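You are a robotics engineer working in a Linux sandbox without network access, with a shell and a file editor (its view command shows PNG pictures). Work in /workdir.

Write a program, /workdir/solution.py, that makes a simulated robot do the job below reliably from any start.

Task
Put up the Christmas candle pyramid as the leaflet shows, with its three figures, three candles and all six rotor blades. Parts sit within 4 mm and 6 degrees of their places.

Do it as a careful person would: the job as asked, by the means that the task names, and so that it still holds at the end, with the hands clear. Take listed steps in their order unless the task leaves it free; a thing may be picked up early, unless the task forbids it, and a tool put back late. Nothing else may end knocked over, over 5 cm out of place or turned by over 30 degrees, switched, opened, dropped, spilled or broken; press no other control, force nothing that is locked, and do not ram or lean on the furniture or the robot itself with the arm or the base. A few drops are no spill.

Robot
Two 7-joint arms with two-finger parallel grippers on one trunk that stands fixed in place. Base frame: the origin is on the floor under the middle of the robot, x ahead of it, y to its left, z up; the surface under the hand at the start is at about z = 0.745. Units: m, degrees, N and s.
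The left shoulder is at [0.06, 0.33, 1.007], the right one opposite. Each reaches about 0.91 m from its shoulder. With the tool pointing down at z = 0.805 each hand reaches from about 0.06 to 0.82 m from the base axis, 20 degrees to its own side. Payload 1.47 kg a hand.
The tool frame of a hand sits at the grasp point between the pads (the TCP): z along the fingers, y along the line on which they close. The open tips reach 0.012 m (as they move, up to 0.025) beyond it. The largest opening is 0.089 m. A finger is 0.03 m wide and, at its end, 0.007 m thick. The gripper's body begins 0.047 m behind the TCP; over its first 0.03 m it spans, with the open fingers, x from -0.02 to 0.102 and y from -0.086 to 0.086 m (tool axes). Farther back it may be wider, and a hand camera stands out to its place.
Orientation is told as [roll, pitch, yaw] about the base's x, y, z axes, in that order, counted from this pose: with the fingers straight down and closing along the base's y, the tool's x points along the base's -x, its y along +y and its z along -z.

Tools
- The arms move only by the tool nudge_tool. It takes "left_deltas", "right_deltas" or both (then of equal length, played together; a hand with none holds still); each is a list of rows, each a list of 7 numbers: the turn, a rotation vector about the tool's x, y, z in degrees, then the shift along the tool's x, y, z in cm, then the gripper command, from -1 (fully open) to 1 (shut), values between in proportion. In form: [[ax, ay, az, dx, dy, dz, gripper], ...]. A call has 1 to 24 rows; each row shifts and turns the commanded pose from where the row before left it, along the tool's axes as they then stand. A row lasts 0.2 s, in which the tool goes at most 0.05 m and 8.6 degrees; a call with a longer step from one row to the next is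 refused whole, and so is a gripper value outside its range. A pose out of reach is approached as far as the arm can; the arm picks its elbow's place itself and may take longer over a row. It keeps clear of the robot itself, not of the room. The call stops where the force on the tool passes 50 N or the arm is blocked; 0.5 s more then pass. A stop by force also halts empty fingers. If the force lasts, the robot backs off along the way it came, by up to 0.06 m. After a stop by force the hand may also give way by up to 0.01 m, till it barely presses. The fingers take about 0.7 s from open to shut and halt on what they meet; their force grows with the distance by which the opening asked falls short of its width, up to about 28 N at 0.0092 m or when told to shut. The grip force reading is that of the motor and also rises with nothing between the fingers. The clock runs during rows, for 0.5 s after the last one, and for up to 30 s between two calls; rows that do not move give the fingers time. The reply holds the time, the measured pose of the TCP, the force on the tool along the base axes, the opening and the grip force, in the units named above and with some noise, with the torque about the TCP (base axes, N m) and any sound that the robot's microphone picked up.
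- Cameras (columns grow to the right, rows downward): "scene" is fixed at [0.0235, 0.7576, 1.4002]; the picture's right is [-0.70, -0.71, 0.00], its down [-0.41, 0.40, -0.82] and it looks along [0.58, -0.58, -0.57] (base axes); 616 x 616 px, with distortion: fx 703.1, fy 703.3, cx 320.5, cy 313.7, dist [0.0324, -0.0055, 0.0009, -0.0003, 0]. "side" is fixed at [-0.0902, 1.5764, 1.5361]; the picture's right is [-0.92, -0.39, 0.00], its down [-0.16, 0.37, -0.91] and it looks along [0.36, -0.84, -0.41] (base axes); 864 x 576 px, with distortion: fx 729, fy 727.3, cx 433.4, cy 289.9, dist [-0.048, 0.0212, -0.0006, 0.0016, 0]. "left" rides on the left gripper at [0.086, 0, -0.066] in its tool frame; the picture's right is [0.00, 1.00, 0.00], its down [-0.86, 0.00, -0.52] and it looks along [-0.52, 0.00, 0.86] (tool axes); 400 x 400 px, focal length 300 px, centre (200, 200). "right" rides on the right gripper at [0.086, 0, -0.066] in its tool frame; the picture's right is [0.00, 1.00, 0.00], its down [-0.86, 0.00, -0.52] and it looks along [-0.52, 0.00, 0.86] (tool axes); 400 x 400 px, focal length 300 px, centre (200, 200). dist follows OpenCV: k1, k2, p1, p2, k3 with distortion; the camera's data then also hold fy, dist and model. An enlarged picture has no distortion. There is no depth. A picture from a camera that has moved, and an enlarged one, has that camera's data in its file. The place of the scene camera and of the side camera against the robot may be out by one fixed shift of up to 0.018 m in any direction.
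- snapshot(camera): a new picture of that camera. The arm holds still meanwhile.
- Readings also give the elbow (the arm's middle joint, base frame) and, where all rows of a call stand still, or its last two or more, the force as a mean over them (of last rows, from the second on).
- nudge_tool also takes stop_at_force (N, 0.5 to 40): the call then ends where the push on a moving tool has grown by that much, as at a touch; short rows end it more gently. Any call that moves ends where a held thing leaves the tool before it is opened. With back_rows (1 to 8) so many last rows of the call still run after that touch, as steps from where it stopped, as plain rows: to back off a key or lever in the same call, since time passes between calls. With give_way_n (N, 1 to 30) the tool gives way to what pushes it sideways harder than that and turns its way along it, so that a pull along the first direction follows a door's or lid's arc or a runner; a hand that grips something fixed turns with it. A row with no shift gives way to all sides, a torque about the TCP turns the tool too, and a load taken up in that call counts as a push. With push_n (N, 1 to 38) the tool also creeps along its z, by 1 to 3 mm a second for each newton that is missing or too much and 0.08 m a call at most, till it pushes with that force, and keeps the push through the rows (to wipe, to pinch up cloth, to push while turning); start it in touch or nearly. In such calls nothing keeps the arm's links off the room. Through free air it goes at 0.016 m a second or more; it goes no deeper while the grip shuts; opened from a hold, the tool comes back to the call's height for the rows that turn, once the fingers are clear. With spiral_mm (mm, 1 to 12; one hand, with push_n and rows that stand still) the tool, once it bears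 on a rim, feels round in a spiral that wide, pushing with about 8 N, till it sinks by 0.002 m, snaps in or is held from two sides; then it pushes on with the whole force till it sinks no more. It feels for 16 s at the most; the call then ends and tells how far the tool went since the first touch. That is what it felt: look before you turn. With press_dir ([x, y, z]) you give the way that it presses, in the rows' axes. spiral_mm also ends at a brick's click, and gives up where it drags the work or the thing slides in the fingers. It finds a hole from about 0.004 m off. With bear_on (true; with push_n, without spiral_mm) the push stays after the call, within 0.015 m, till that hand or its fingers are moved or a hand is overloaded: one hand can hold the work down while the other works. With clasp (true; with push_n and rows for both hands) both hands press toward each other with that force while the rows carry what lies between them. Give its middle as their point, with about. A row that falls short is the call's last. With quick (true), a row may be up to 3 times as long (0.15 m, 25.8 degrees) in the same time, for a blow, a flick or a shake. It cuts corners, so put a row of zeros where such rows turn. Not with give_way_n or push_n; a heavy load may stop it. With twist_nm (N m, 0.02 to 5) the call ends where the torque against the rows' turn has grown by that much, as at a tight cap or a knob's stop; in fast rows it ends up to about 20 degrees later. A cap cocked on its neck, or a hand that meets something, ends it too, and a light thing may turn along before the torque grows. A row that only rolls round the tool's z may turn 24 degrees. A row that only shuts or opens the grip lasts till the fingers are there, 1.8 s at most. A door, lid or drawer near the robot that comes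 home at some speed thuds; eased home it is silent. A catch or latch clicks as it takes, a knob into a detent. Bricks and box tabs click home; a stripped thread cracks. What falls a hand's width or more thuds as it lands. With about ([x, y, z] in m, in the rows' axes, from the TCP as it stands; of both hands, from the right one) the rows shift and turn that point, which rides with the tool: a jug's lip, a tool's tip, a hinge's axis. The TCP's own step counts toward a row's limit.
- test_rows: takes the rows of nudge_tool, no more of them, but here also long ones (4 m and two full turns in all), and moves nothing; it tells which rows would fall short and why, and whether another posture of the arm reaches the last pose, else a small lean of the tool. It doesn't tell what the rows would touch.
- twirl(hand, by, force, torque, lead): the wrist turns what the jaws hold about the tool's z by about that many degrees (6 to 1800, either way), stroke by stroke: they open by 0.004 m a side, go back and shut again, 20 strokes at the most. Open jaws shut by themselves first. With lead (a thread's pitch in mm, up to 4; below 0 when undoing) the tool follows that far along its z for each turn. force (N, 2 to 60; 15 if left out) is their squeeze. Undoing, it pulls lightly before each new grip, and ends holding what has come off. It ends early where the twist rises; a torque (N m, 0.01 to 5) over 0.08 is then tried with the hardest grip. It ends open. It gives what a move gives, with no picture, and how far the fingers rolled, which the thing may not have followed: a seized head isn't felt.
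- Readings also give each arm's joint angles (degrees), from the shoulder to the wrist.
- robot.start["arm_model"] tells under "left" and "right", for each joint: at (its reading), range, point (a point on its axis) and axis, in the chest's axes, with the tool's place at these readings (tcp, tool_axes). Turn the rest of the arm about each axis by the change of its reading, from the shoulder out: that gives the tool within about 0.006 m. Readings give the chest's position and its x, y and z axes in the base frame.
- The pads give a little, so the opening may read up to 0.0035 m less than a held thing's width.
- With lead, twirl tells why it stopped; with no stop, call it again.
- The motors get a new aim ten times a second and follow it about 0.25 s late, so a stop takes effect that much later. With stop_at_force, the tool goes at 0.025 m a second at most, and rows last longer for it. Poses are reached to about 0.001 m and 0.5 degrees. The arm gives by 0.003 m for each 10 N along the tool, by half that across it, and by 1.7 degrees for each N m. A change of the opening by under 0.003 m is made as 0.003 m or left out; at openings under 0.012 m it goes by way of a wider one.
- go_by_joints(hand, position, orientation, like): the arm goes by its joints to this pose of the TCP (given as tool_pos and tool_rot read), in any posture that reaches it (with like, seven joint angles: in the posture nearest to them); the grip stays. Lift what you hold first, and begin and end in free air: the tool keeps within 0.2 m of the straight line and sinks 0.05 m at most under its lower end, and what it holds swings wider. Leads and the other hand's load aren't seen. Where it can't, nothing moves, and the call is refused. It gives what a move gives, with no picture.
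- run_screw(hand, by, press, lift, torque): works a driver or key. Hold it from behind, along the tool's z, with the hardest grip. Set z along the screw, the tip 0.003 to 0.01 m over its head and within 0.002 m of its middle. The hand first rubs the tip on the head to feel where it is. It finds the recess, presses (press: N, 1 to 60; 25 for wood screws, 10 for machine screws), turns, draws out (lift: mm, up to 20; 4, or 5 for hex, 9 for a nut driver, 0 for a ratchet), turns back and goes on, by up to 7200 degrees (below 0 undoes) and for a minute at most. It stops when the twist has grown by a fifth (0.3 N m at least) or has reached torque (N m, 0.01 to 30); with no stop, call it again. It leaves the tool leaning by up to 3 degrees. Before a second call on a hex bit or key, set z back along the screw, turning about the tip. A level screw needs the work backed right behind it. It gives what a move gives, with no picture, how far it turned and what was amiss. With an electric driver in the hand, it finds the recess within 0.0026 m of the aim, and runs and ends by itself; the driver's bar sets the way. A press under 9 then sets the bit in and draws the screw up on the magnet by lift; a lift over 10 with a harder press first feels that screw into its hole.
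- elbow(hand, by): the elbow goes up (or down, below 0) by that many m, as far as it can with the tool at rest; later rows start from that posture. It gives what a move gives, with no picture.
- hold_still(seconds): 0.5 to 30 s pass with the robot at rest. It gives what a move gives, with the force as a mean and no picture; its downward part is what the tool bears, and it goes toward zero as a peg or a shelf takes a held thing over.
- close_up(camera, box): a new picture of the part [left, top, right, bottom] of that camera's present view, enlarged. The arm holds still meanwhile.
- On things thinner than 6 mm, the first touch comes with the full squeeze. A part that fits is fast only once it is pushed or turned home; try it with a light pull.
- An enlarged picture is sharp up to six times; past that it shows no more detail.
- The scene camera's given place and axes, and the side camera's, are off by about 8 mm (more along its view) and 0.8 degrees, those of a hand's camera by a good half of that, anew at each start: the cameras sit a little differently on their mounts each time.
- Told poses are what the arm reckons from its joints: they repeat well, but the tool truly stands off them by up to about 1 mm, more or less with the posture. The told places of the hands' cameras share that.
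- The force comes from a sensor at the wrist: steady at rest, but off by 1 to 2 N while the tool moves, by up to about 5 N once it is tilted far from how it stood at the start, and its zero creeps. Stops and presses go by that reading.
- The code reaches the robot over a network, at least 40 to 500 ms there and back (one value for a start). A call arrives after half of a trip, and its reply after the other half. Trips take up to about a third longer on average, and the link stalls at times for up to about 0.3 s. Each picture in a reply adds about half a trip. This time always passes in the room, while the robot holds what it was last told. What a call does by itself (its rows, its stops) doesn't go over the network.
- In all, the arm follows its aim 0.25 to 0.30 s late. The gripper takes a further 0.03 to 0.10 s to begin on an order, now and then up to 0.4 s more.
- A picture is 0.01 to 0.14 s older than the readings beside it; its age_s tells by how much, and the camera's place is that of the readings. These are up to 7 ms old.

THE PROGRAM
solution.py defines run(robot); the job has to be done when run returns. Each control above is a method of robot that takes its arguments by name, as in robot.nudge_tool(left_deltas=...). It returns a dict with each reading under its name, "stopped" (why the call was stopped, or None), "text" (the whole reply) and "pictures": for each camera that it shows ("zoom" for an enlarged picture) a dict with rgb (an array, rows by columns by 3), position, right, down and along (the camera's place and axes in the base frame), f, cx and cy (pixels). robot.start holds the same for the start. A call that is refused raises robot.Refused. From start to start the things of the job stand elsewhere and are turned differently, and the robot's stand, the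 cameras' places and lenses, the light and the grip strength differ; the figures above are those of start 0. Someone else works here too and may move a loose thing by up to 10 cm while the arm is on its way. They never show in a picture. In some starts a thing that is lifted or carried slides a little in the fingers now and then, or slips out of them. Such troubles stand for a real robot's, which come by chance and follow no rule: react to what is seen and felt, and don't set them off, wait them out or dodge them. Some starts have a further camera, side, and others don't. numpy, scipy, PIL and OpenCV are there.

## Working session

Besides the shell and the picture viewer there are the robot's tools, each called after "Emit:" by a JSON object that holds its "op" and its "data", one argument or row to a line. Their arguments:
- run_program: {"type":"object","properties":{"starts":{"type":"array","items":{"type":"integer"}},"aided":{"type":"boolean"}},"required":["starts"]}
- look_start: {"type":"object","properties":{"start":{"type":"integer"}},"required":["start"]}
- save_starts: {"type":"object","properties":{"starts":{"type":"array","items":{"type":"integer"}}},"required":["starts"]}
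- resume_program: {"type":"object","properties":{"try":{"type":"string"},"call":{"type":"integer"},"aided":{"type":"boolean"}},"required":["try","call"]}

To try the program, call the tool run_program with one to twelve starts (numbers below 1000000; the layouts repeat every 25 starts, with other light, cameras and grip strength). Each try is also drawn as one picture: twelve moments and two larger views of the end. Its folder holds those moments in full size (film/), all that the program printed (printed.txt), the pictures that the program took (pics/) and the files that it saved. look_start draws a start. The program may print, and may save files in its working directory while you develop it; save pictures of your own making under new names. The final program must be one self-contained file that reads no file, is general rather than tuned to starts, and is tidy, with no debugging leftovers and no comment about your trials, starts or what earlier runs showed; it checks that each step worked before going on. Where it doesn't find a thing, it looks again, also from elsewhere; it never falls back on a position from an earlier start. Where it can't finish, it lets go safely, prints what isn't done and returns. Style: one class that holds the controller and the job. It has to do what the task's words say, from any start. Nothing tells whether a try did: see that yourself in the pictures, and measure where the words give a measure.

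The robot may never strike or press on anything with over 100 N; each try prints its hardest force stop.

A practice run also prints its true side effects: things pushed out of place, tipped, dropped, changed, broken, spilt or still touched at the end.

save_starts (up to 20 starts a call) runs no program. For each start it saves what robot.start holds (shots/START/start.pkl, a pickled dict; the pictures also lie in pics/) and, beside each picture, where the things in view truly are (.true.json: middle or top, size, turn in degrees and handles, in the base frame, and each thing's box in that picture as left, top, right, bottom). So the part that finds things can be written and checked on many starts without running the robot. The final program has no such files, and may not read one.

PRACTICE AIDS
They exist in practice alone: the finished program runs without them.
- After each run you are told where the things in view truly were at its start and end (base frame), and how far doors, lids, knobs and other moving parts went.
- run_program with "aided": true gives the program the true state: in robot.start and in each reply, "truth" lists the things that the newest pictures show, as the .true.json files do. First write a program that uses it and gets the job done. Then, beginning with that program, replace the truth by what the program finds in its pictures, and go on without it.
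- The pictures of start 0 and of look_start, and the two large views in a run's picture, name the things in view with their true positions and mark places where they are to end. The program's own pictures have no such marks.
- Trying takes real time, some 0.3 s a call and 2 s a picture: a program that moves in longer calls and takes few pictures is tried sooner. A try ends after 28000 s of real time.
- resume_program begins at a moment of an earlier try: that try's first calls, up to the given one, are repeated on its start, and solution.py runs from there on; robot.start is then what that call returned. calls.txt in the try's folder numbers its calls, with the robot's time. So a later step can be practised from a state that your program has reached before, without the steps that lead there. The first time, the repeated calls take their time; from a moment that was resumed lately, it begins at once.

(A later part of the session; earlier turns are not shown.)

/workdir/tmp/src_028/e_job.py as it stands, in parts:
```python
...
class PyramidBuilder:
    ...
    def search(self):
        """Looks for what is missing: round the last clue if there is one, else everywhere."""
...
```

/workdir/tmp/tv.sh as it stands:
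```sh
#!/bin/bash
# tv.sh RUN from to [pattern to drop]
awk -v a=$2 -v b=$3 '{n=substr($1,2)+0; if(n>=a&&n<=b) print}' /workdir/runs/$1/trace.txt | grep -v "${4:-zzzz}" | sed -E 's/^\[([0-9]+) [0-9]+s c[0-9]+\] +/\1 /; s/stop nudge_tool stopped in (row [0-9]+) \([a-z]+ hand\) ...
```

```bash
cd /workdir; python3 - <<'E'
import glob,re
for f in sorted(glob.glob('runs/02[2-8]*/trace.txt')):
    L=open(f).read().split('\n'); take=''
    for l in L:
        if 'TAKE' in l: take=l
        m=re.search(r'dF \[ *(\S+) +(\S+) +(\S+?) *\]',l)
        if m and abs(float(m[3]))>0.85: print(f[5:16],l[:6],m[3],re.sub(r'^\[.*?\] ','',take)[:110])
import collections,numpy as np
S=collections.defaultdict(list)
for f in sorted(glob.glob('runs/02[6-8]*/trace.txt')):
    L=open(f).read().split('\n')
    for i,l in enumerate(L):
        m=re.search(r'fit#\d+ plinth p \[\d+\] sup (\S+)',l)
        if m and not re.search(r'plinth p',L[i-1]): S[f[5:16]].append(float(m[1]))
for k,v in S.items(): print(k,v)
E
W=170 tmp/tv.sh 028_start55 185 240 'turntable p'; python3 tmp/show.py 028_start55 3 1 p49 p52 p53 72 73 75
```

```text
026_start32 [96 34 -1.2 TAKE turntable 658.5 202.9 750.7 -0.1 -0.1 60.3 left cost 0.8 w22 az-74 lean15 
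028_start55 [118 3 -0.9 TAKE turntable 626.6 252.8 751.5 -0.3 0.4 176.1 right cost 1.0 w22 s4 az41 lean30 
028_start58 [401 7 -1.8 TAKE candle 479.4 -433.2 754.0 -2.2 1.0 125.1 right cost 2.2 w14 s4 az-159 lean28 
028_start59 [551 1 -1. TAKE yoke 585.5 406.4 751.4 -0.4 0.0 -118.0 left cost 1.9 w16 s4 az-60 lean5 
026_start28 [0.77, 0.7, 0.72, 0.7, 0.63, 0.64, 0.55, 0.5]
026_start32 [0.83, 0.75, 0.62, 0.64, 0.58, 0.58, 0.56, 0.49]
026_start41 [0.8, 0.72, 0.54, 0.58, 0.53, 0.64, 0.46, 0.38, 0.43]
026_start86 [0.82, 0.78, 0.65, 0.64, 0.64, 0.56, 0.51, 0.48]
027_start29 [0.78, 0.62, 0.61, 0.57, 0.63, 0.62, 0.49, 0.51, 0.47]
027_start51 [0.87, 0.68, 0.7, 0.75, 0.65, 0.57, 0.5, 0.59]
027_start57 [0.84, 0.64, 0.68, 0.67, 0.62, 0.62, 0.53, 0.59, 0.57]
027_start66 [0.87, 0.72, 0.65, 0.69, 0.51, 0.64, 0.47, 0.48]
028_start55 [0.79, 0.79, 0.63, 0.69, 0.5, 0.6, 0.57, 0.44]
028_start56 [0.8, 0.6, 0.61, 0.66, 0.56, 0.6, 0.53, 0.43, 0.44]
028_start58 [0.88, 0.57, 0.6, 0.07, 0.64, 0.65, 0.61, 0.57, 0.62]
028_start59 [0.76, 0.7, 0.48, 0.56, 0.55, 0.55, 0.53, 0.42, 0.52, 0.51]
189 fit#45 snowman p [42] sup 0.74 by [ 0. 0.1 -0.2] [ 1. -0.6 0.1] -> 555.7 -46.6 807.1 0.3 -0.9 31.6
189 fit#46 snowman p [42] sup 0.78 by [ 0.2 0.3 -1. ] [ 1. -0.6 0.2] -> 555.8 -46.5 806.2 0.4 -0.8 31.7
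193 fit#48 snowman p [44] sup 0.86 by [ 0.6 0. -0.2] [ 1.1 -1. -0.6] -> 564.3 8.0 781.5 -0.0 -0.1 30.6
193 fit#49 snowman p [44] sup 0.86 by [ 0.8 0.1 -0.9] [ 1.1 -0.9 -0.7] -> 564.4 8.1 780.7 0.0 -0.1 30.5
194 insert az30 lean59 seat 563.7 8.2 766.2 0.1 -0.1 31.2 from 0.2 0.1 12.8 -0.1 -0.0 -0.2 F [-1.2 -2.5 -1.2]
196 touch row 15 [[-1.6, -2.4, -0.9]]
197 touch row 6 [[-1.8, -2.4, -0.6]]
197 inserted True 0.3 -0.5 0.1 -0.1 -0.4 -0.2 F [-1.8 -2.4 -0.6]
197 pecks [[0.3, -0.4, 0.1], [0.3, -0.5, 0.1]]
197 letgo gap 0.0198 F [-1.8 -2.4 -0.6]
200 fit#51 snowman p [45] sup 0.91 by [ 0.5 1. -0.6] [ 0. -0.2 -0.1] -> 564.3 9.1 765.6 -0.0 -0.2 31.2
200 VERIFIED snowman True
200 TAKE fir 495.4 -245.4 751.4 1.1 0.2 -0.1 right cost 1.2 w24 s4 az-107 lean14 
208 fit#52 fir p [46] sup 0.65 by [-0.7 -0.3 -0.2] [-0.6 0. -0. ] -> 494.7 -246.0 751.1 0.5 0.2 -0.1
210 fit#53 fir p [46, 47] sup 0.68 by [-0.2 0.4 -0.9] [-0.7 -0.2 0. ] -> 494.6 -246.0 750.2 -0.2 -0.0 -0.1
216 dF [ 0.3 0.2 -0.1]
216 lifted gap 0.024 F [ 0. -0.3 -0.3]
223 fit#62 fir p [49] sup 0.21 by [-0.4 0.1 0. ] [-0.2 0.5 -0.3] -> 521.1 55.5 805.9 -24.0 6.9 59.6
223 fit#63 fir p [49] sup 0.32 by [-0.4 -0.6 -1.4] [ 3.9 5.8 -0.5] -> 518.5 56.8 803.2 -17.3 5.9 60.1
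223 SLID?
233 fit#64 finger p [50] sup 0.32 by [-2.1 -0.3 0.1] [-0. -0. -0.] -> -2.1 -0.3 0.1 -0.0 -0.0 -0.0
233 fit#65 fir p [49, 50] sup 0.39 by [-0.7 -0.6 -1.6] [ 3.4 4.1 -0.1] -> 519.0 56.6 803.3 -19.1 5.5 60.3
233 fit#66 fir p [49, 50] sup 0.27 by [ 1.5 -1.6 1.4] [ 3.1 4.3 -0.1] -> 516.0 60.4 804.7 -5.4 2.2 61.0
233 fit#67 fir p [49, 50] sup 0.26 by [-1.7 1. -0.6] [ 3.6 4.8 -0.4] -> 522.4 53.7 807.5 -32.1 9.0 58.5
233 fit#68 fir p [49, 50] sup 0.20 by [ 3.2 -4.2 3.5] [-0.4 0.6 -0.5] -> 513.7 61.9 806.6 5.1 -0.6 60.6
233 fit#69 fir p [49, 50] sup 0.16 by [-1.5 1.9 0.6] [ 3.8 4. -0.1] -> 527.4 50.5 814.3 -48.5 11.6 55.8
233 MEASURED 2 -0.2 3.7 -1.3 5.2 -1.0 0.0
237 fit#72 fir p [52] sup 0.39 by [ 0.2 -0.2 -0.1] [ 0.2 -0.3 0. ] -> 548.0 61.8 780.8 -0.6 -0.7 61.4
237 fit#73 fir p [52] sup 0.39 by [ 0.7 -0.6 1.4] [0.8 0.1 0. ] -> 548.3 61.7 782.3 -0.0 -1.1 61.3
237 SLID?
238 insert az-43 lean20 seat 547.8 61.6 765.4 -0.1 -0.4 61.3 from 0.1 -0.1 12.2 0.1 0.1 0.1 F [ 0. -0.3 -0.1]
240 touch row 12 [[-0.4, -0.7, 0.1]]
```

View /workdir/tmp/a.png

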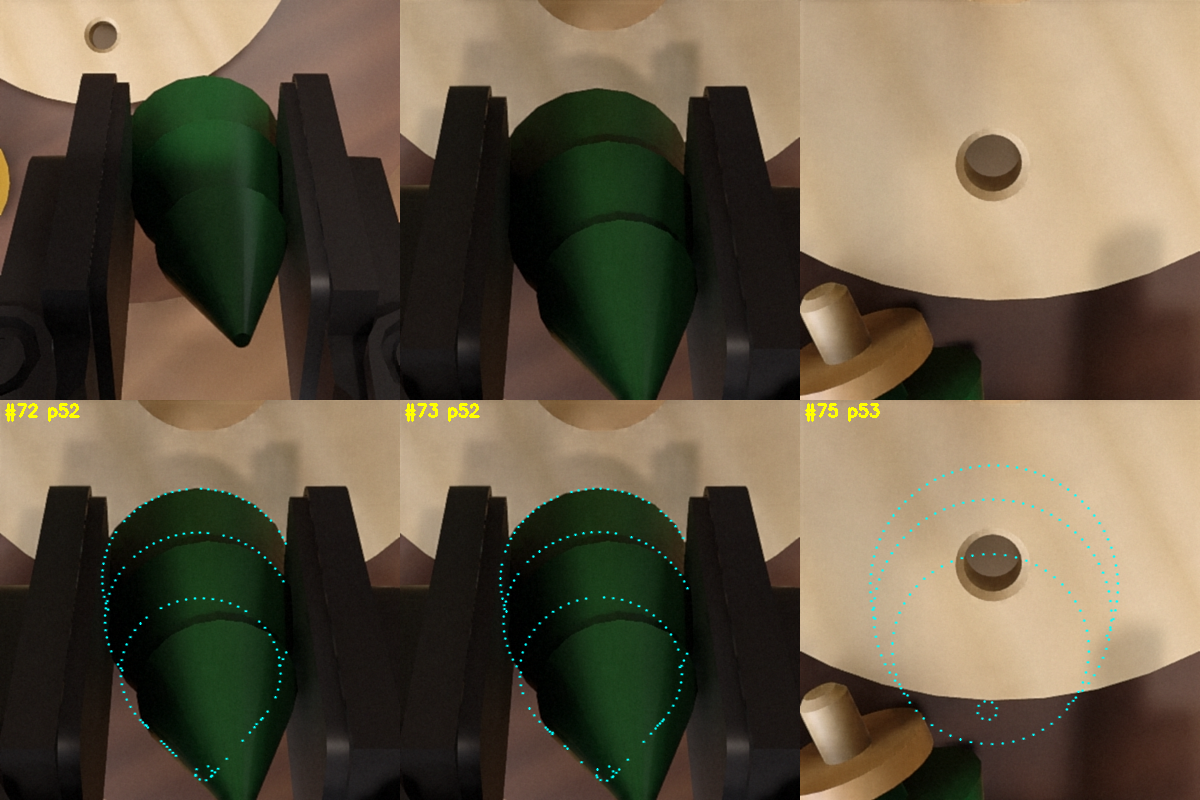

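```bash
cd /workdir; ls; wc -l src/*; cat src/e_job.py
```

```text
pics
runs
shots
solution.py
src
start0
tmp
   322 src/a_geo.py
    62 src/b_parts.py
   170 src/c_arm.py
   307 src/d_find.py
   110 src/d_grip.py
  1185 src/e_job.py
  2156 total


# ---------------------------------------------------------------- the controller and the job

class Setback(Exception):
    """A step failed in a way that a fresh look and another try may mend."""


class PyramidBuilder:
    def __init__(self, robot):
        self.robot = robot
        self.state = robot.start
        self.arms = {hand: arm_chain(robot.start, hand) for hand in HANDS}
        self.aim = {hand: self.tool(hand) for hand in HANDS}
        self.opening = dict.fromkeys(HANDS, WIDEST)
        self.held = dict.fromkeys(HANDS)
        self.parked = dict.fromkeys(HANDS, False)
        self.mount_error = dict.fromkeys(HANDS, np.eye(4))
        self.wood = {}
        self.things = []
        self.clues = []
        self.phantoms = []
        self.busy_with = None
        self.vain_searches = 0
        self.final_checks = 0
        self.shaken = False
        self.finished = False
        self.luck = np.random.default_rng(0)
        scene = robot.start["pictures"]["scene"]
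        eye, sight = np.array(scene["position"]), np.array(scene["along"])
        self.bench = turn("z", heading(eye + sight * (TABLE - eye[2]) / sight[2])) @ shift(0.65, 0, TABLE)

    # ------------------------------------------------------------ readings

    def tool(self, hand):
        pose = shift(*self.state[hand + "_tool_pos"])
        pose[:3, :3] = Rotation.from_euler("xyz", self.state[hand + "_tool_rot"], degrees=True).as_matrix()
        return pose @ TOOL_DOWN

    def joints(self, hand):
        return np.radians(self.state[hand + "_joint angles"])

    def gap(self, hand):
        return self.state[hand + "_finger_gap"]

    def force(self, hand):
        return np.array(self.state[hand + "_ft_force"])

    def load_pose(self, hand):
        return self.tool(hand) @ self.held[hand].in_hand

    # ------------------------------------------------------------ what is where

    def all_of(self, *kinds):
        return [thing for thing in self.things if thing.kind in kinds]

    def obstacles(self, *but):
        return [thing for thing in self.things if all(thing is not other for other in (*self.held.values(), *but))]

    def surroundings(self, *but):
        return [(thing.shape, thing.pose) for thing in self.obstacles(*but)]

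    def floor(self, spots):
        """The height of the table, or of a tray's floor, at each of the spots."""
        probes = dots(np.c_[spots[:, :2], np.full(len(spots), TABLE + 3 * MM)])[:, None]
        return TABLE + 6 * MM * (clearance(probes, self.all_of("frame tray", "blade tray"), table=False) < 0)

    def children(self, parent):
        return [thing for thing in self.things if thing.parent is parent]

    def family(self, thing):
        return [thing] + [member for child in self.children(thing) for member in self.family(child)]

    def relocate(self, thing, pose):
        """Notes a thing's new pose; what is mounted on it goes along."""
        change = pose @ inverse(thing.pose)
        for member in self.family(thing):
            member.pose = change @ member.pose

    def lose(self, thing):
        """Drops a thing from the stock, keeping its last place as a clue for the search."""
        self.clues.append(apply(thing.pose, thing.shape.middle))
        family = self.family(thing)
        self.things = [other for other in self.things if all(other is not member for member in family)]

    def missing(self):
        return [kind for kind, count in KIT.items() if len(self.all_of(kind)) < count]

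    def to_do(self, kind):
        return KIT[kind] - sum(thing.parent is not None for thing in self.all_of(kind))

    def due(self):
        """The kinds of the first step of the leaflet that is not done."""
        return next((kinds for kinds in ORDER if any(map(self.to_do, kinds))), ())

    def free_seats(self, kind):
        """What takes a part of this kind, and the open places on it."""
        holder = self.all_of(SEATS[kind].holder)[0]
        taken = [child.seat for child in self.children(holder)]
        return holder, [seat for seat in SEATS[kind].places if not any(np.allclose(seat, other) for other in taken)]

    def seat_under(self, thing):
        """The open place that a thing stands in, all the way or not, and the thing's pose from there; or None."""
        holders = self.all_of(SEATS[thing.kind].holder) if thing.kind in SEATS else []
        if holders and (holders[0].parent or holders[0].kind == "plinth"):
            slack = 2.5 if thing.kind in ("hub", "blade") else 1
            for seat in self.free_seats(thing.kind)[1]:
                off = inverse(holders[0].pose @ seat) @ thing.pose
                askew = np.degrees(norm(twist(off, spins(thing.kind))).min()) if thing.kind in KEYED else tilt(off)
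                if norm(off[:2, 3]) < 3 * MM * slack and askew < 6 * slack and abs(off[2, 3]) < SEATS[thing.kind].depth:
                    return Record(holder=holders[0], seat=seat, off=off)
        return None

    def note_if_seated(self, thing, slack=0.0):
        """Counts a thing as done if it is home in an open place, or was pressed there as far as it goes."""
        place = self.seat_under(thing)
        if place and place.off[2, 3] < (3.2 + 2 * thing.presses) * MM + slack:
            thing.parent, thing.seat = place.holder, place.seat
            if thing.kind not in ("hub", "blade"):
                thing.pose = place.holder.pose @ place.seat @ turn("z", heading(place.off[:2, 0]))
        return thing.parent is not None

    # ------------------------------------------------------------ moving

    def nudge(self, hand, rows, **options):
        grip = float(np.clip(1 - 2 * self.opening[hand] / WIDEST, -1, 1))
        self.state = self.robot.nudge_tool(**{hand + "_deltas": [[*map(float, row), grip] for row in rows]}, **options)

    def check_load(self, hand):
        load = self.held[hand]
        if load and self.gap(hand) < 0.5 * load.width:
            load.pose, self.held[hand] = self.load_pose(hand), None
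            self.lose(load)
            self.shaken = True
            raise Setback(f"the {load.kind} slipped out of the fingers")

    def set_jaws(self, hand, opening):
        self.opening[hand] = opening
        self.nudge(hand, np.zeros((1, 6)))

    def glide(self, hand, goal, step=10 * MM, touch=None):
        """Moves the tool along a straight line; False if something stopped it."""
        start, self.parked[hand] = self.aim[hand], False
        way, spin = (inverse(start) @ goal)[:3, 3], twist(start, goal)
        count = int(max(norm(way) / step, np.degrees(norm(spin)) / 4)) + 1
        rows = [np.r_[np.degrees(spin), 100 * Rotation.from_rotvec(-spin * i / count).apply(way)] / count
                for i in range(count)]
        for first in range(0, count, 24):
            self.nudge(hand, rows[first:first + 24], **({"stop_at_force": touch} if touch else {}))
            if self.state["stopped"]:
                break
        share = (inverse(start) @ self.tool(hand))[:3, 3] @ way / max(way @ way, 1e-9) if self.state["stopped"] else 1
        self.aim[hand] = start @ screw(np.r_[way * share, spin * np.clip(share, 0, 1)])
        if norm((self.aim[hand] - self.tool(hand))[:3, 3]) > 4 * MM:
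            self.aim[hand] = self.tool(hand)
        self.check_load(hand)
        return not self.state["stopped"]

    def slide(self, hand, way, step=10 * MM, touch=None):
        return self.glide(hand, shift(*way) @ self.aim[hand], step, touch)

    def swing(self, hand, joints):
        """Goes to a near posture; along short lines where the robot declines to go by its joints."""
        poses, self.parked[hand] = forward(self.arms[hand], np.linspace(self.joints(hand), joints, 5)[1:])[0], False
        angles = Rotation.from_matrix((poses[-1] @ TOOL_DOWN)[:3, :3]).as_euler("xyz", degrees=True)
        try:
            self.state = self.robot.go_by_joints(hand=hand, position=poses[-1, :3, 3].tolist(),
                                                 orientation=angles.tolist(), like=np.degrees(joints).tolist())
            self.aim[hand] = self.tool(hand) if self.state["stopped"] else poses[-1]
            self.check_load(hand)
        except self.robot.Refused:
            all(self.glide(hand, pose, 20 * MM) for pose in poses)
        if self.state["stopped"]:
            raise Setback(f"the {hand} arm was stopped on its way")

    def arm_balls(self, hand, joints):
        """Balls round an arm, its fingers and what it holds, for rows of joint angles."""
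        balls, load = whole_hand(self.gap(hand)), self.held[hand]
        if load:
            balls = np.vstack([balls, dots(apply(load.in_hand, thinned(load.shape.skin, 5 * MM)))])
        return np.hstack([carried(forward(self.arms[hand], joints)[0], balls), link_balls(self.arms[hand], joints)])

    def room(self, hand, joints):
        """How far the arm stays from everything else, for rows of joint angles."""
        other = HANDS[hand == "left"]
        mine = self.arm_balls(hand, joints)
        theirs = self.arm_balls(other, self.joints(other)[None])[0]
        big, theirs = mine[:, mine[0, :, 3] > 15 * MM], theirs[theirs[:, 3] > 15 * MM]
        apart = norm(big[:, :, None, :3] - theirs[:, :3]) - big[:, :, None, 3] - theirs[:, 3]
        return np.minimum(clearance(mine, self.obstacles()), apart.min((1, 2)) - 0.04)

    def is_free(self, hand, path, margin):
        """Whether a run of postures keeps the margin, or gains on it from ends that have less."""
        room, tools = self.room(hand, path), forward(self.arms[hand], path)[0][:, :3, 3]
        return np.all(room >= np.min([np.full(len(path), margin), room[0] - 2 * MM + 0.1 * norm(tools - tools[0]),
                                      room[-1] - 2 * MM + 0.1 * norm(tools - tools[-1])], 0))

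    def raised(self, hand, joints, height):
        """A posture like this one with the tool at least that high, drawn in if need be."""
        pose = forward(self.arms[hand], joints[None])[0][0]
        rise = height - pose[2, 3]
        if rise < 5 * MM:
            return joints
        inward = polar(1, heading(self.arms[hand].points[0] - pose[:3, 3]))
        poses = [shift(*(rise * UP + back * inward)) @ pose for back in (0, 0.03, 0.08, -0.05)]
        found, strain = solve(self.arms[hand], np.array(poses), joints)
        return found[np.argmax(np.isfinite(strain))] if np.isfinite(strain).any() else joints

    def stepped_out(self, hand, joints):
        """A posture a step aside from this one, from which the way up is as free as can be."""
        pose, best, most = forward(self.arms[hand], joints[None])[0][0], joints, -np.inf
        for way in [np.zeros(3)] + [polar(*step) for step in product((0.05, 0.1), range(0, 360, 45))]:
            steps = np.vstack([np.linspace(0 * way, way, 6)[1:], np.linspace(way, way + 0.18 * UP, 13)[1:]])
            path, strain = solve(self.arms[hand], np.array([shift(*step) @ pose for step in steps]), joints)
            worth = self.room(hand, path).min() - 0.03 * norm(way) if np.isfinite(strain[:9]).all() else -np.inf
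            if worth > most:
                best, most = path[4], worth
        return best

    def route(self, hand, goal, margin):
        """The lowest way by the joints to the goal posture that keeps the margin, as a list of postures, or None."""
        start = self.joints(hand)
        floor = forward(self.arms[hand], np.array([start, goal]))[0][:, 2, 3].min()
        for aside in (False, True):
            first, last = (self.stepped_out(hand, end) if aside else end for end in (start, goal))
            for rise in (0, 0.03, 0.06, 0.09, 0.13, 0.18, 0.24, 0.32):
                stops = [start, first, *(self.raised(hand, end, floor + rise) for end in (first, last)), last, goal]
                stops = [start] + [b for a, b in zip(stops, stops[1:]) if np.abs(b - a).max() > 1e-6]
                path = np.vstack([start] + [np.linspace(a, b, 3 + int(np.abs(b - a).max() / 0.02))
                                            for a, b in zip(stops, stops[1:])])
                if self.is_free(hand, path, margin):
                    return stops
        return None

    def travel(self, hand, goal, margin=0.025):
        """Goes to a posture in short hops; False, without moving, if no way is free."""
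        stops = self.route(hand, goal, margin)
        if stops is None:
            return False
        for a, b in zip(stops, stops[1:]):
            hops = int(np.max(np.abs(b - a) / np.radians([30, 30, 30, 40, 50, 40, 60]))) + 1
            for joints in np.linspace(a, b, hops + 1)[1:]:
                self.swing(hand, joints)
        return True

    def go_to(self, hand, poses):
        """Goes to the first of the poses that is free and not awkward; False if none can be reached."""
        joints, strain = solve(self.arms[hand], np.array(poses))
        joints = joints[np.argsort(np.arange(len(poses)) + 20 * np.maximum(strain - 2, 0))[:np.isfinite(strain).sum()]]
        free = joints[self.room(hand, joints) > 0.015] if len(joints) else []
        return any(self.travel(hand, goal) for goal in free[:4])

    def reach(self, hand, pose):
        """Goes to a pose: straight if it is near and the line is free, else by the joints; False if no way is free."""
        tool = self.tool(hand)
        step = np.r_[(inverse(tool) @ pose)[:3, 3], twist(tool, pose)]
        if norm(step[:3]) < 0.15 and norm(step[3:]) < 0.55:
            line = [tool @ screw(step * share) for share in np.linspace(0, 1, 5 + int(norm(step[:3]) / (6 * MM)))]
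            path, strain = solve(self.arms[hand], np.array(line), self.joints(hand))
            if np.isfinite(strain).all() and self.is_free(hand, path, 6 * MM):
                if not self.glide(hand, pose, 15 * MM):
                    raise Setback(f"the {hand} arm was stopped on its way")
                return True
        joints, strain = solve(self.arms[hand], pose)
        return np.isfinite(strain[0]) and any(self.travel(hand, joints[0], margin) for margin in (0.025, 0.013, 0.007))

    def move(self, hand, pose):
        if not self.reach(hand, pose):
            raise Setback(f"the {hand} arm found no free way")

    def park(self, hand):
        shoulder = self.arms[hand].points[0]
        outward = np.sign(shoulder[1])
        self.parked[hand] = self.parked[hand] or self.go_to(hand, [
            shift(*(shoulder + polar(0.38, outward * side) + 0.1 * UP)) @ leaning(outward * side, 15)
            for side in (25, 40, 10)])

    def clear_for(self, hand):
        self.park(HANDS[hand == "left"])

    # ------------------------------------------------------------ looking

    def camera(self, hand, tool):
        return Record(pose=tool @ inverse(self.mount_error[hand]) @ CAMERA, f=300, centre=200)

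    def picture(self, hand, points=None, margin=12):
< truncated lines 302-888 >
...hing) and (thing.presses < 2 or thing.kind == "blade"):
            self.press_home(plan)
            return
        thing.gripped = inverse(self.tool(hand)) @ thing.pose
        thing.gripped[1, 3] -= apply(thing.gripped @ plan.grip, PADS[:3, 3])[1]
        thing.in_hand, thing.width, thing.stop, thing.origin = thing.gripped, plan.width, plan.stop, thing.pose
        thing.tries, self.held[hand] = 0, thing
        self.lift(hand, idle)

    def lift(self, hand, idle):
        """Lifts the gripped part; if its peg binds, so that the tray's weight hangs on it, sets it back."""
        load, start = self.held[hand], self.aim[hand]
        most = 1.1 + 0.2 * load.failures + 0.7 * (load.kind == "turntable")
        for rise in (5 * MM, LIFT - 5 * MM):
            if not self.slide(hand, rise * UP, 3 * MM, touch=15) or (idle - self.force(hand)) @ UP > most:
                self.glide(hand, start @ shift(0, 0, MM), 2 * MM, touch=4)
                self.release(hand)
                raise Setback(f"the {load.kind} is caught")

    def release(self, hand):
        load = self.held[hand]
        load.pose, self.held[hand] = self.load_pose(hand), None
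        self.let_go(hand, load, load.width)

    def resting_places(self, load, attitude):
        """Sets of poses in which to leave a held part, from the best to the last resort."""
        yield [load.origin if load.stop is None else load.stop]
        for rise, way in product((0, 0.012, 0.025), (LYING.get(load.kind, np.eye(4)), attitude)):
            yield [shift(0, 0, rise) @ pose for pose in self.stopovers(load, way)]

    def put_down(self, hand):
        """Sets the held part on its stop-over, or else where it came from or on any free place."""
        load = self.held[hand]
        for poses in filter(None, self.resting_places(load, self.load_pose(hand))):
            choice = self.best_hold(hand, poses, np.zeros(len(poses)), LIFT)
            if choice is not None and self.reach(hand, shift(0, 0, LIFT) @ choice):
                if self.slide(hand, (0.008 - LIFT) * UP, 4 * MM, touch=4):
                    self.slide(hand, -0.011 * UP, MM, touch=3)
                missed_its_hole = poses[0] is load.origin and (self.tool(hand) - choice)[2, 3] > 4 * MM
                if not missed_its_hole:
                    break
                self.glide(hand, shift(0, 0, LIFT) @ choice, 4 * MM)
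        else:
            raise Setback(f"there is no place for the {load.kind}")
        self.release(hand)
        load.moves += 1
        if load.kind == "blade" and abs(load.pose[2, 0]) > 0.6:
            self.lose(load)

    def insert(self, hand, goal):
        """Feels the held part into its seat, where goal is its pose; False if it found no way in."""
        load, axis, across = self.held[hand], goal[:3, 2], self.tool(hand)[:3, 1]
        depth, spacing = SEATS[load.kind].depth, (1.1 if load.kind == "blade" else 2.0) * MM
        # The camera is less sure along its line of sight than across it, so most tries lie that way.
        ways = spacing * np.array([unit(np.cross(across, axis)), unit(across - (across @ axis) * axis)])
        spots = sorted(product(range(-4, 5), range(-2, 3)), key=lambda spot: spot[0] ** 2 + 3 * spot[1] ** 2)

        def offset():
            return (self.load_pose(hand) - goal)[:3, 3]

        rim = depth
        for spot in spots[:5 + 4 * load.tries]:
            self.slide(hand, (rim + 2.5 * MM - offset() @ axis) * axis, 2 * MM, touch=4)
            miss = offset() - (offset() @ axis) * axis - spot @ ways
            if norm(miss) > 0.3 * MM:
                self.slide(hand, -0.85 * miss)
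            self.slide(hand, -(offset() @ axis + 5 * MM) * axis, MM, touch=3.5)
            if offset() @ axis < rim - depth / 2:
                self.slide(hand, -(max(offset() @ axis, 0) + 5 * MM) * axis, MM, touch=7)
                return True
            rim = np.clip(offset() @ axis, rim, depth + 2 * MM)
        self.slide(hand, (SEATS[load.kind].free + 0.015 - offset() @ axis) * axis, 3 * MM)
        return False

    def choose_seat(self, hand):
        """The pose on its holder for the held part; None if the grip allows none."""
        load = self.held[hand]
        holder, seats, extras = self.seat_costs(load.kind)
        tool = self.best_hold(hand, [holder.pose @ seat for seat in seats], extras, SEATS[load.kind].free + 0.02)
        return None if tool is None else inverse(holder.pose) @ tool @ load.in_hand

    def place(self, hand, seat):
        """Brings the held part to its place, looking on the way, sets it in and checks it."""
        load = self.held[hand]
        holder, free = self.all_of(SEATS[load.kind].holder)[0], SEATS[load.kind].free
        pegs = self.all_of("pillar") if load.kind == "yoke" else []

        def hover(height):
            return holder.pose @ seat @ shift(0, 0, free + height) @ inverse(load.in_hand)

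        def mouth(radius):
            ring = around(66, 10, 3) if pegs else around(radius, free / MM, 8)
            return (holder.pose @ seat @ np.array(ring))[:, :3, 3]

        def outline():
            return apply(self.load_pose(hand), thinned(load.shape.skin, load.shape.radius / 4))

        self.move(hand, self.outlook(hand, hover(0.035), mouth(8), [holder, *pegs], hover(0.01), (0, -25, 25)))
        views = [self.picture(hand)]
        if not self.locate_holder(holder, views):
            self.find_plinth()
            if load.tries and holder.parent:
                self.check_assembly()
            raise Setback(f"the {holder.kind} is not where it was")
        grip_view = self.picture(hand, outline(), 30)
        if not self.check_grip(grip_view) or load.tries:
            views += self.side_views(hand, np.vstack([outline(), mouth(12)]))
            self.measure_grip([grip_view, *views[1:]])
        seat = self.choose_seat(hand)
        if seat is None:
            raise Setback(f"the {load.kind} can't be set in with this grip")
        self.move(hand, self.outlook(hand, hover(0.012), mouth(8), [holder, *pegs], self.tool(hand)))
        views.append(self.picture(hand, mouth(30)))
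        if self.locate(holder, views, PLAY[holder.kind], pegs) < SEEN:
            raise Setback(f"the {holder.kind} can't be made out")
        self.move(hand, hover(0.007))
        views.append(self.picture(hand, np.vstack([mouth(15), outline()])))
        self.check_grip(views[-1])
        self.locate(holder, views, np.multiply(PLAY[holder.kind], 0.5), pegs)
        self.glide(hand, hover(0.004), 2 * MM, touch=4)
        if not self.insert(hand, holder.pose @ seat):
            raise Setback(f"the {load.kind} did not go in")
        self.release(hand)
        self.verify(hand, load, holder, seat)

    def verify(self, hand, thing, holder, seat):
        """Checks that a thing has stayed in its place."""
        thing.pose = holder.pose @ seat
        shown = [thing, holder] if thing.kind == "blade" else [thing]
        view = self.picture(hand, np.vstack([apply(part.pose, part.shape.skin) for part in shown]))
        if thing.kind == "blade":
            thing.parent, thing.seat, thing.pose = holder, seat, thing.pose @ DROOP
            if not (self.locate_holder(holder, [view]) and self.is_home(thing, [view])):
                self.check_rotor()
        elif not self.is_home(thing, [view]):
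            self.look_again(thing)

    def is_home(self, thing, views, slack=0.0):
        """Whether the views show a thing that was set in its place all the way in."""
        pose, support = fit([(view, thing.shape, np.eye(4)) for view in views], thing.pose, (0.7, 0.7, 2.5, 3, 3, 3),
                            thing.pose, self.surroundings(thing))
        before, thing.pose, thing.parent = (thing.pose, thing.parent), pose, None
        if support > SEEN and self.note_if_seated(thing, slack):
            return True
        thing.pose, thing.parent = before
        return False

    def look_again(self, thing):
        """Measures a thing anew from two sides."""
        middle = apply(thing.pose, thing.shape.middle)
        views = self.survey([(middle, 0.16 + thing.shape.radius, 20, side) for side in (35, -35)])
        if thing.parent and thing.parent.kind in ("turntable", "hub"):
            self.locate_holder(thing.parent, views)
        if self.locate(thing, views, (2.5, 2.5, 2.5, 5, 5, 5)) < SEEN:
            self.lose(thing)
            self.shaken = True
            raise Setback(f"the {thing.kind} is not where it should be")
        if not self.children(thing):
            thing.parent = None
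            self.note_if_seated(thing)

    # ------------------------------------------------------------ the job

    def get_ready(self):
        """Raises the hands and checks their cameras."""
        for hand in HANDS:
            self.slide(hand, max(0, 1.08 - self.tool(hand)[2, 3]) * UP, 0.04)
        for hand, outward in (("right", -1), ("left", 1)):
            self.clear_for(hand)
            results = []
            for side in (10, 25, -5, 40):
                if not results or results[-1][1] < 0.68:
                    self.go_to(hand, [shift(0.58, outward * 0.2, 1.05) @ leaning(-outward * side, 48)])
                    results.append(self.calibrate(hand))
            self.mount_error[hand] = max(results, key=lambda result: result[1])[0]

    def deliver(self, hand):
        """Sets the held part in if it is due and the grip allows it, else puts it down."""
        load = self.busy_with = self.held[hand]
        seat = self.choose_seat(hand) if load.stop is None and load.tries < 3 and load.kind in self.due() else None
        try:
            if seat is None:
                load.failures += load.stop is None
                self.put_down(hand)
            else:
                self.place(hand, seat)
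        finally:
            load.tries += 1

    def line_up(self, blade):
        """Turns the rotor if that makes a blade easier to set in; tells whether it did."""
        hub = self.all_of("hub")[0]
        angle = int(np.clip(self.best_spin(hub, blade), -90, 90)) if blade.spins < 4 else 0
        plan = angle and self.plan_spin(hub, angle)
        if plan:
            blade.spins += 1
            self.spin(plan, angle)
        return bool(plan)

    def fetch(self, loose):
        """Takes one of the parts that are due: awkward ones first, while there is a choice of places."""
        loose.sort(key=lambda thing: (self.is_covered(thing), thing.failures // 2, -round(tilt(thing.pose) / 20)))
        for thing in loose:
            self.busy_with = thing
            if thing.kind == "blade" and not self.seat_under(thing) and self.line_up(thing):
                return
            plan = self.plan(thing)
            if plan:
                self.take(plan)
                return
        thing = self.busy_with = loose[0]
        self.look_again(thing)
        if not thing.parent and not self.plan(thing):
            self.shove(thing)
        raise Setback(f"no grip suited the {thing.kind} as it lay")

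    def check_rotor(self):
        """Looks over the rotor, and closely at any blade that seems amiss."""
        hub = self.all_of("hub")[0]
        views = self.survey([(hub.pose[:3, 3], 0.33, 20, side) for side in (35, -35)])
        if not self.locate_holder(hub, views):
            self.look_again(hub)
        for blade in self.children(hub):
            known = blade.pose
            if self.is_home(blade, views, 2.5 * MM):
                blade.pose = known
            else:
                self.look_again(blade)

    def check_assembly(self):
        """Looks over all that has been put up, and closely at any part that should show but doesn't."""
        plinth = self.all_of("plinth")[0]
        views = self.survey([(plinth.pose[:3, 3] + 0.05 * UP, 0.36, 35, side) for side in (40, -40)])
        self.locate(plinth, views, PLAY["plinth"])
        for holder in self.all_of("turntable"):
            if holder.parent:
                self.locate_holder(holder, views)
        for part in self.family(plinth)[1:]:
            if part.kind == "hub":
                self.check_rotor()
            elif part.kind != "blade" and self.shows(views, part, 120):
                sights = [(view, part.shape, np.eye(4)) for view in views]
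                if fit(sights, part.pose, (1.5, 1.5, 1.5, 2, 2, 2), others=self.surroundings(part))[1] < 0.7 * SEEN:
                    self.look_again(part)

    def advance(self):
        """Takes the next step of the job."""
        holding, self.busy_with = [hand for hand in HANDS if self.held[hand]], None
        loose = [thing for thing in self.all_of(*self.due()) if not thing.parent]
        can_go_on = loose and not self.clues and not set(self.missing()) & set(FIXTURES)
        if holding:
            self.deliver(holding[0])
        elif self.missing() and not (can_go_on and self.vain_searches >= 2):
            self.search()
        elif loose and self.shaken and self.children(self.all_of("plinth")[0]):
            self.shaken = False
            self.check_assembly()
        elif loose:
            self.fetch(loose)
        else:
            self.final_checks += 1
            if self.final_checks <= 2:
                self.check_assembly()
            self.finished = not self.due()

    def recover(self):
        """After a setback: counts it against the thing in hand, and lifts the hands out of tight spots."""
        if self.busy_with:
            self.busy_with.failures += 1
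        for hand in HANDS:
            if self.room(hand, self.joints(hand)[None])[0] < 5 * MM:
                self.slide(hand, 0.02 * UP, 4 * MM, touch=5)

    def build(self):
        setbacks = 0
        for _ in range(250):
            if self.finished or setbacks >= 40 or self.vain_searches >= 5:
                break
            try:
                self.advance()
            except (Setback, self.robot.Refused) as setback:
                print(f"Setback: {setback}.")
                setbacks += 1
                with suppress(Setback):
                    self.recover()

    def leave(self):
        """Lets go of whatever is still held, and takes the hands clear."""
        for hand in HANDS:
            with suppress(Setback):
                if self.held[hand]:
                    self.put_down(hand)
            with suppress(Setback):
                if self.held[hand]:
                    self.slide(hand, (TABLE - self.tool(hand)[2, 3]) * UP, 4 * MM, touch=3)
                    self.release(hand)
        for hand in HANDS:
            with suppress(Setback):
                self.park(hand)

    def run(self):
        try:
            with suppress(Setback):
                self.get_ready()
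            self.build()
        finally:
            self.leave()
            undone = [f"{self.to_do(kind)} x {kind}" for kinds in ORDER for kind in kinds if self.to_do(kind)]
            print("Not done: " + ", ".join(undone) if undone else "The pyramid is up.")


def run(robot):
    PyramidBuilder(robot).run()
```

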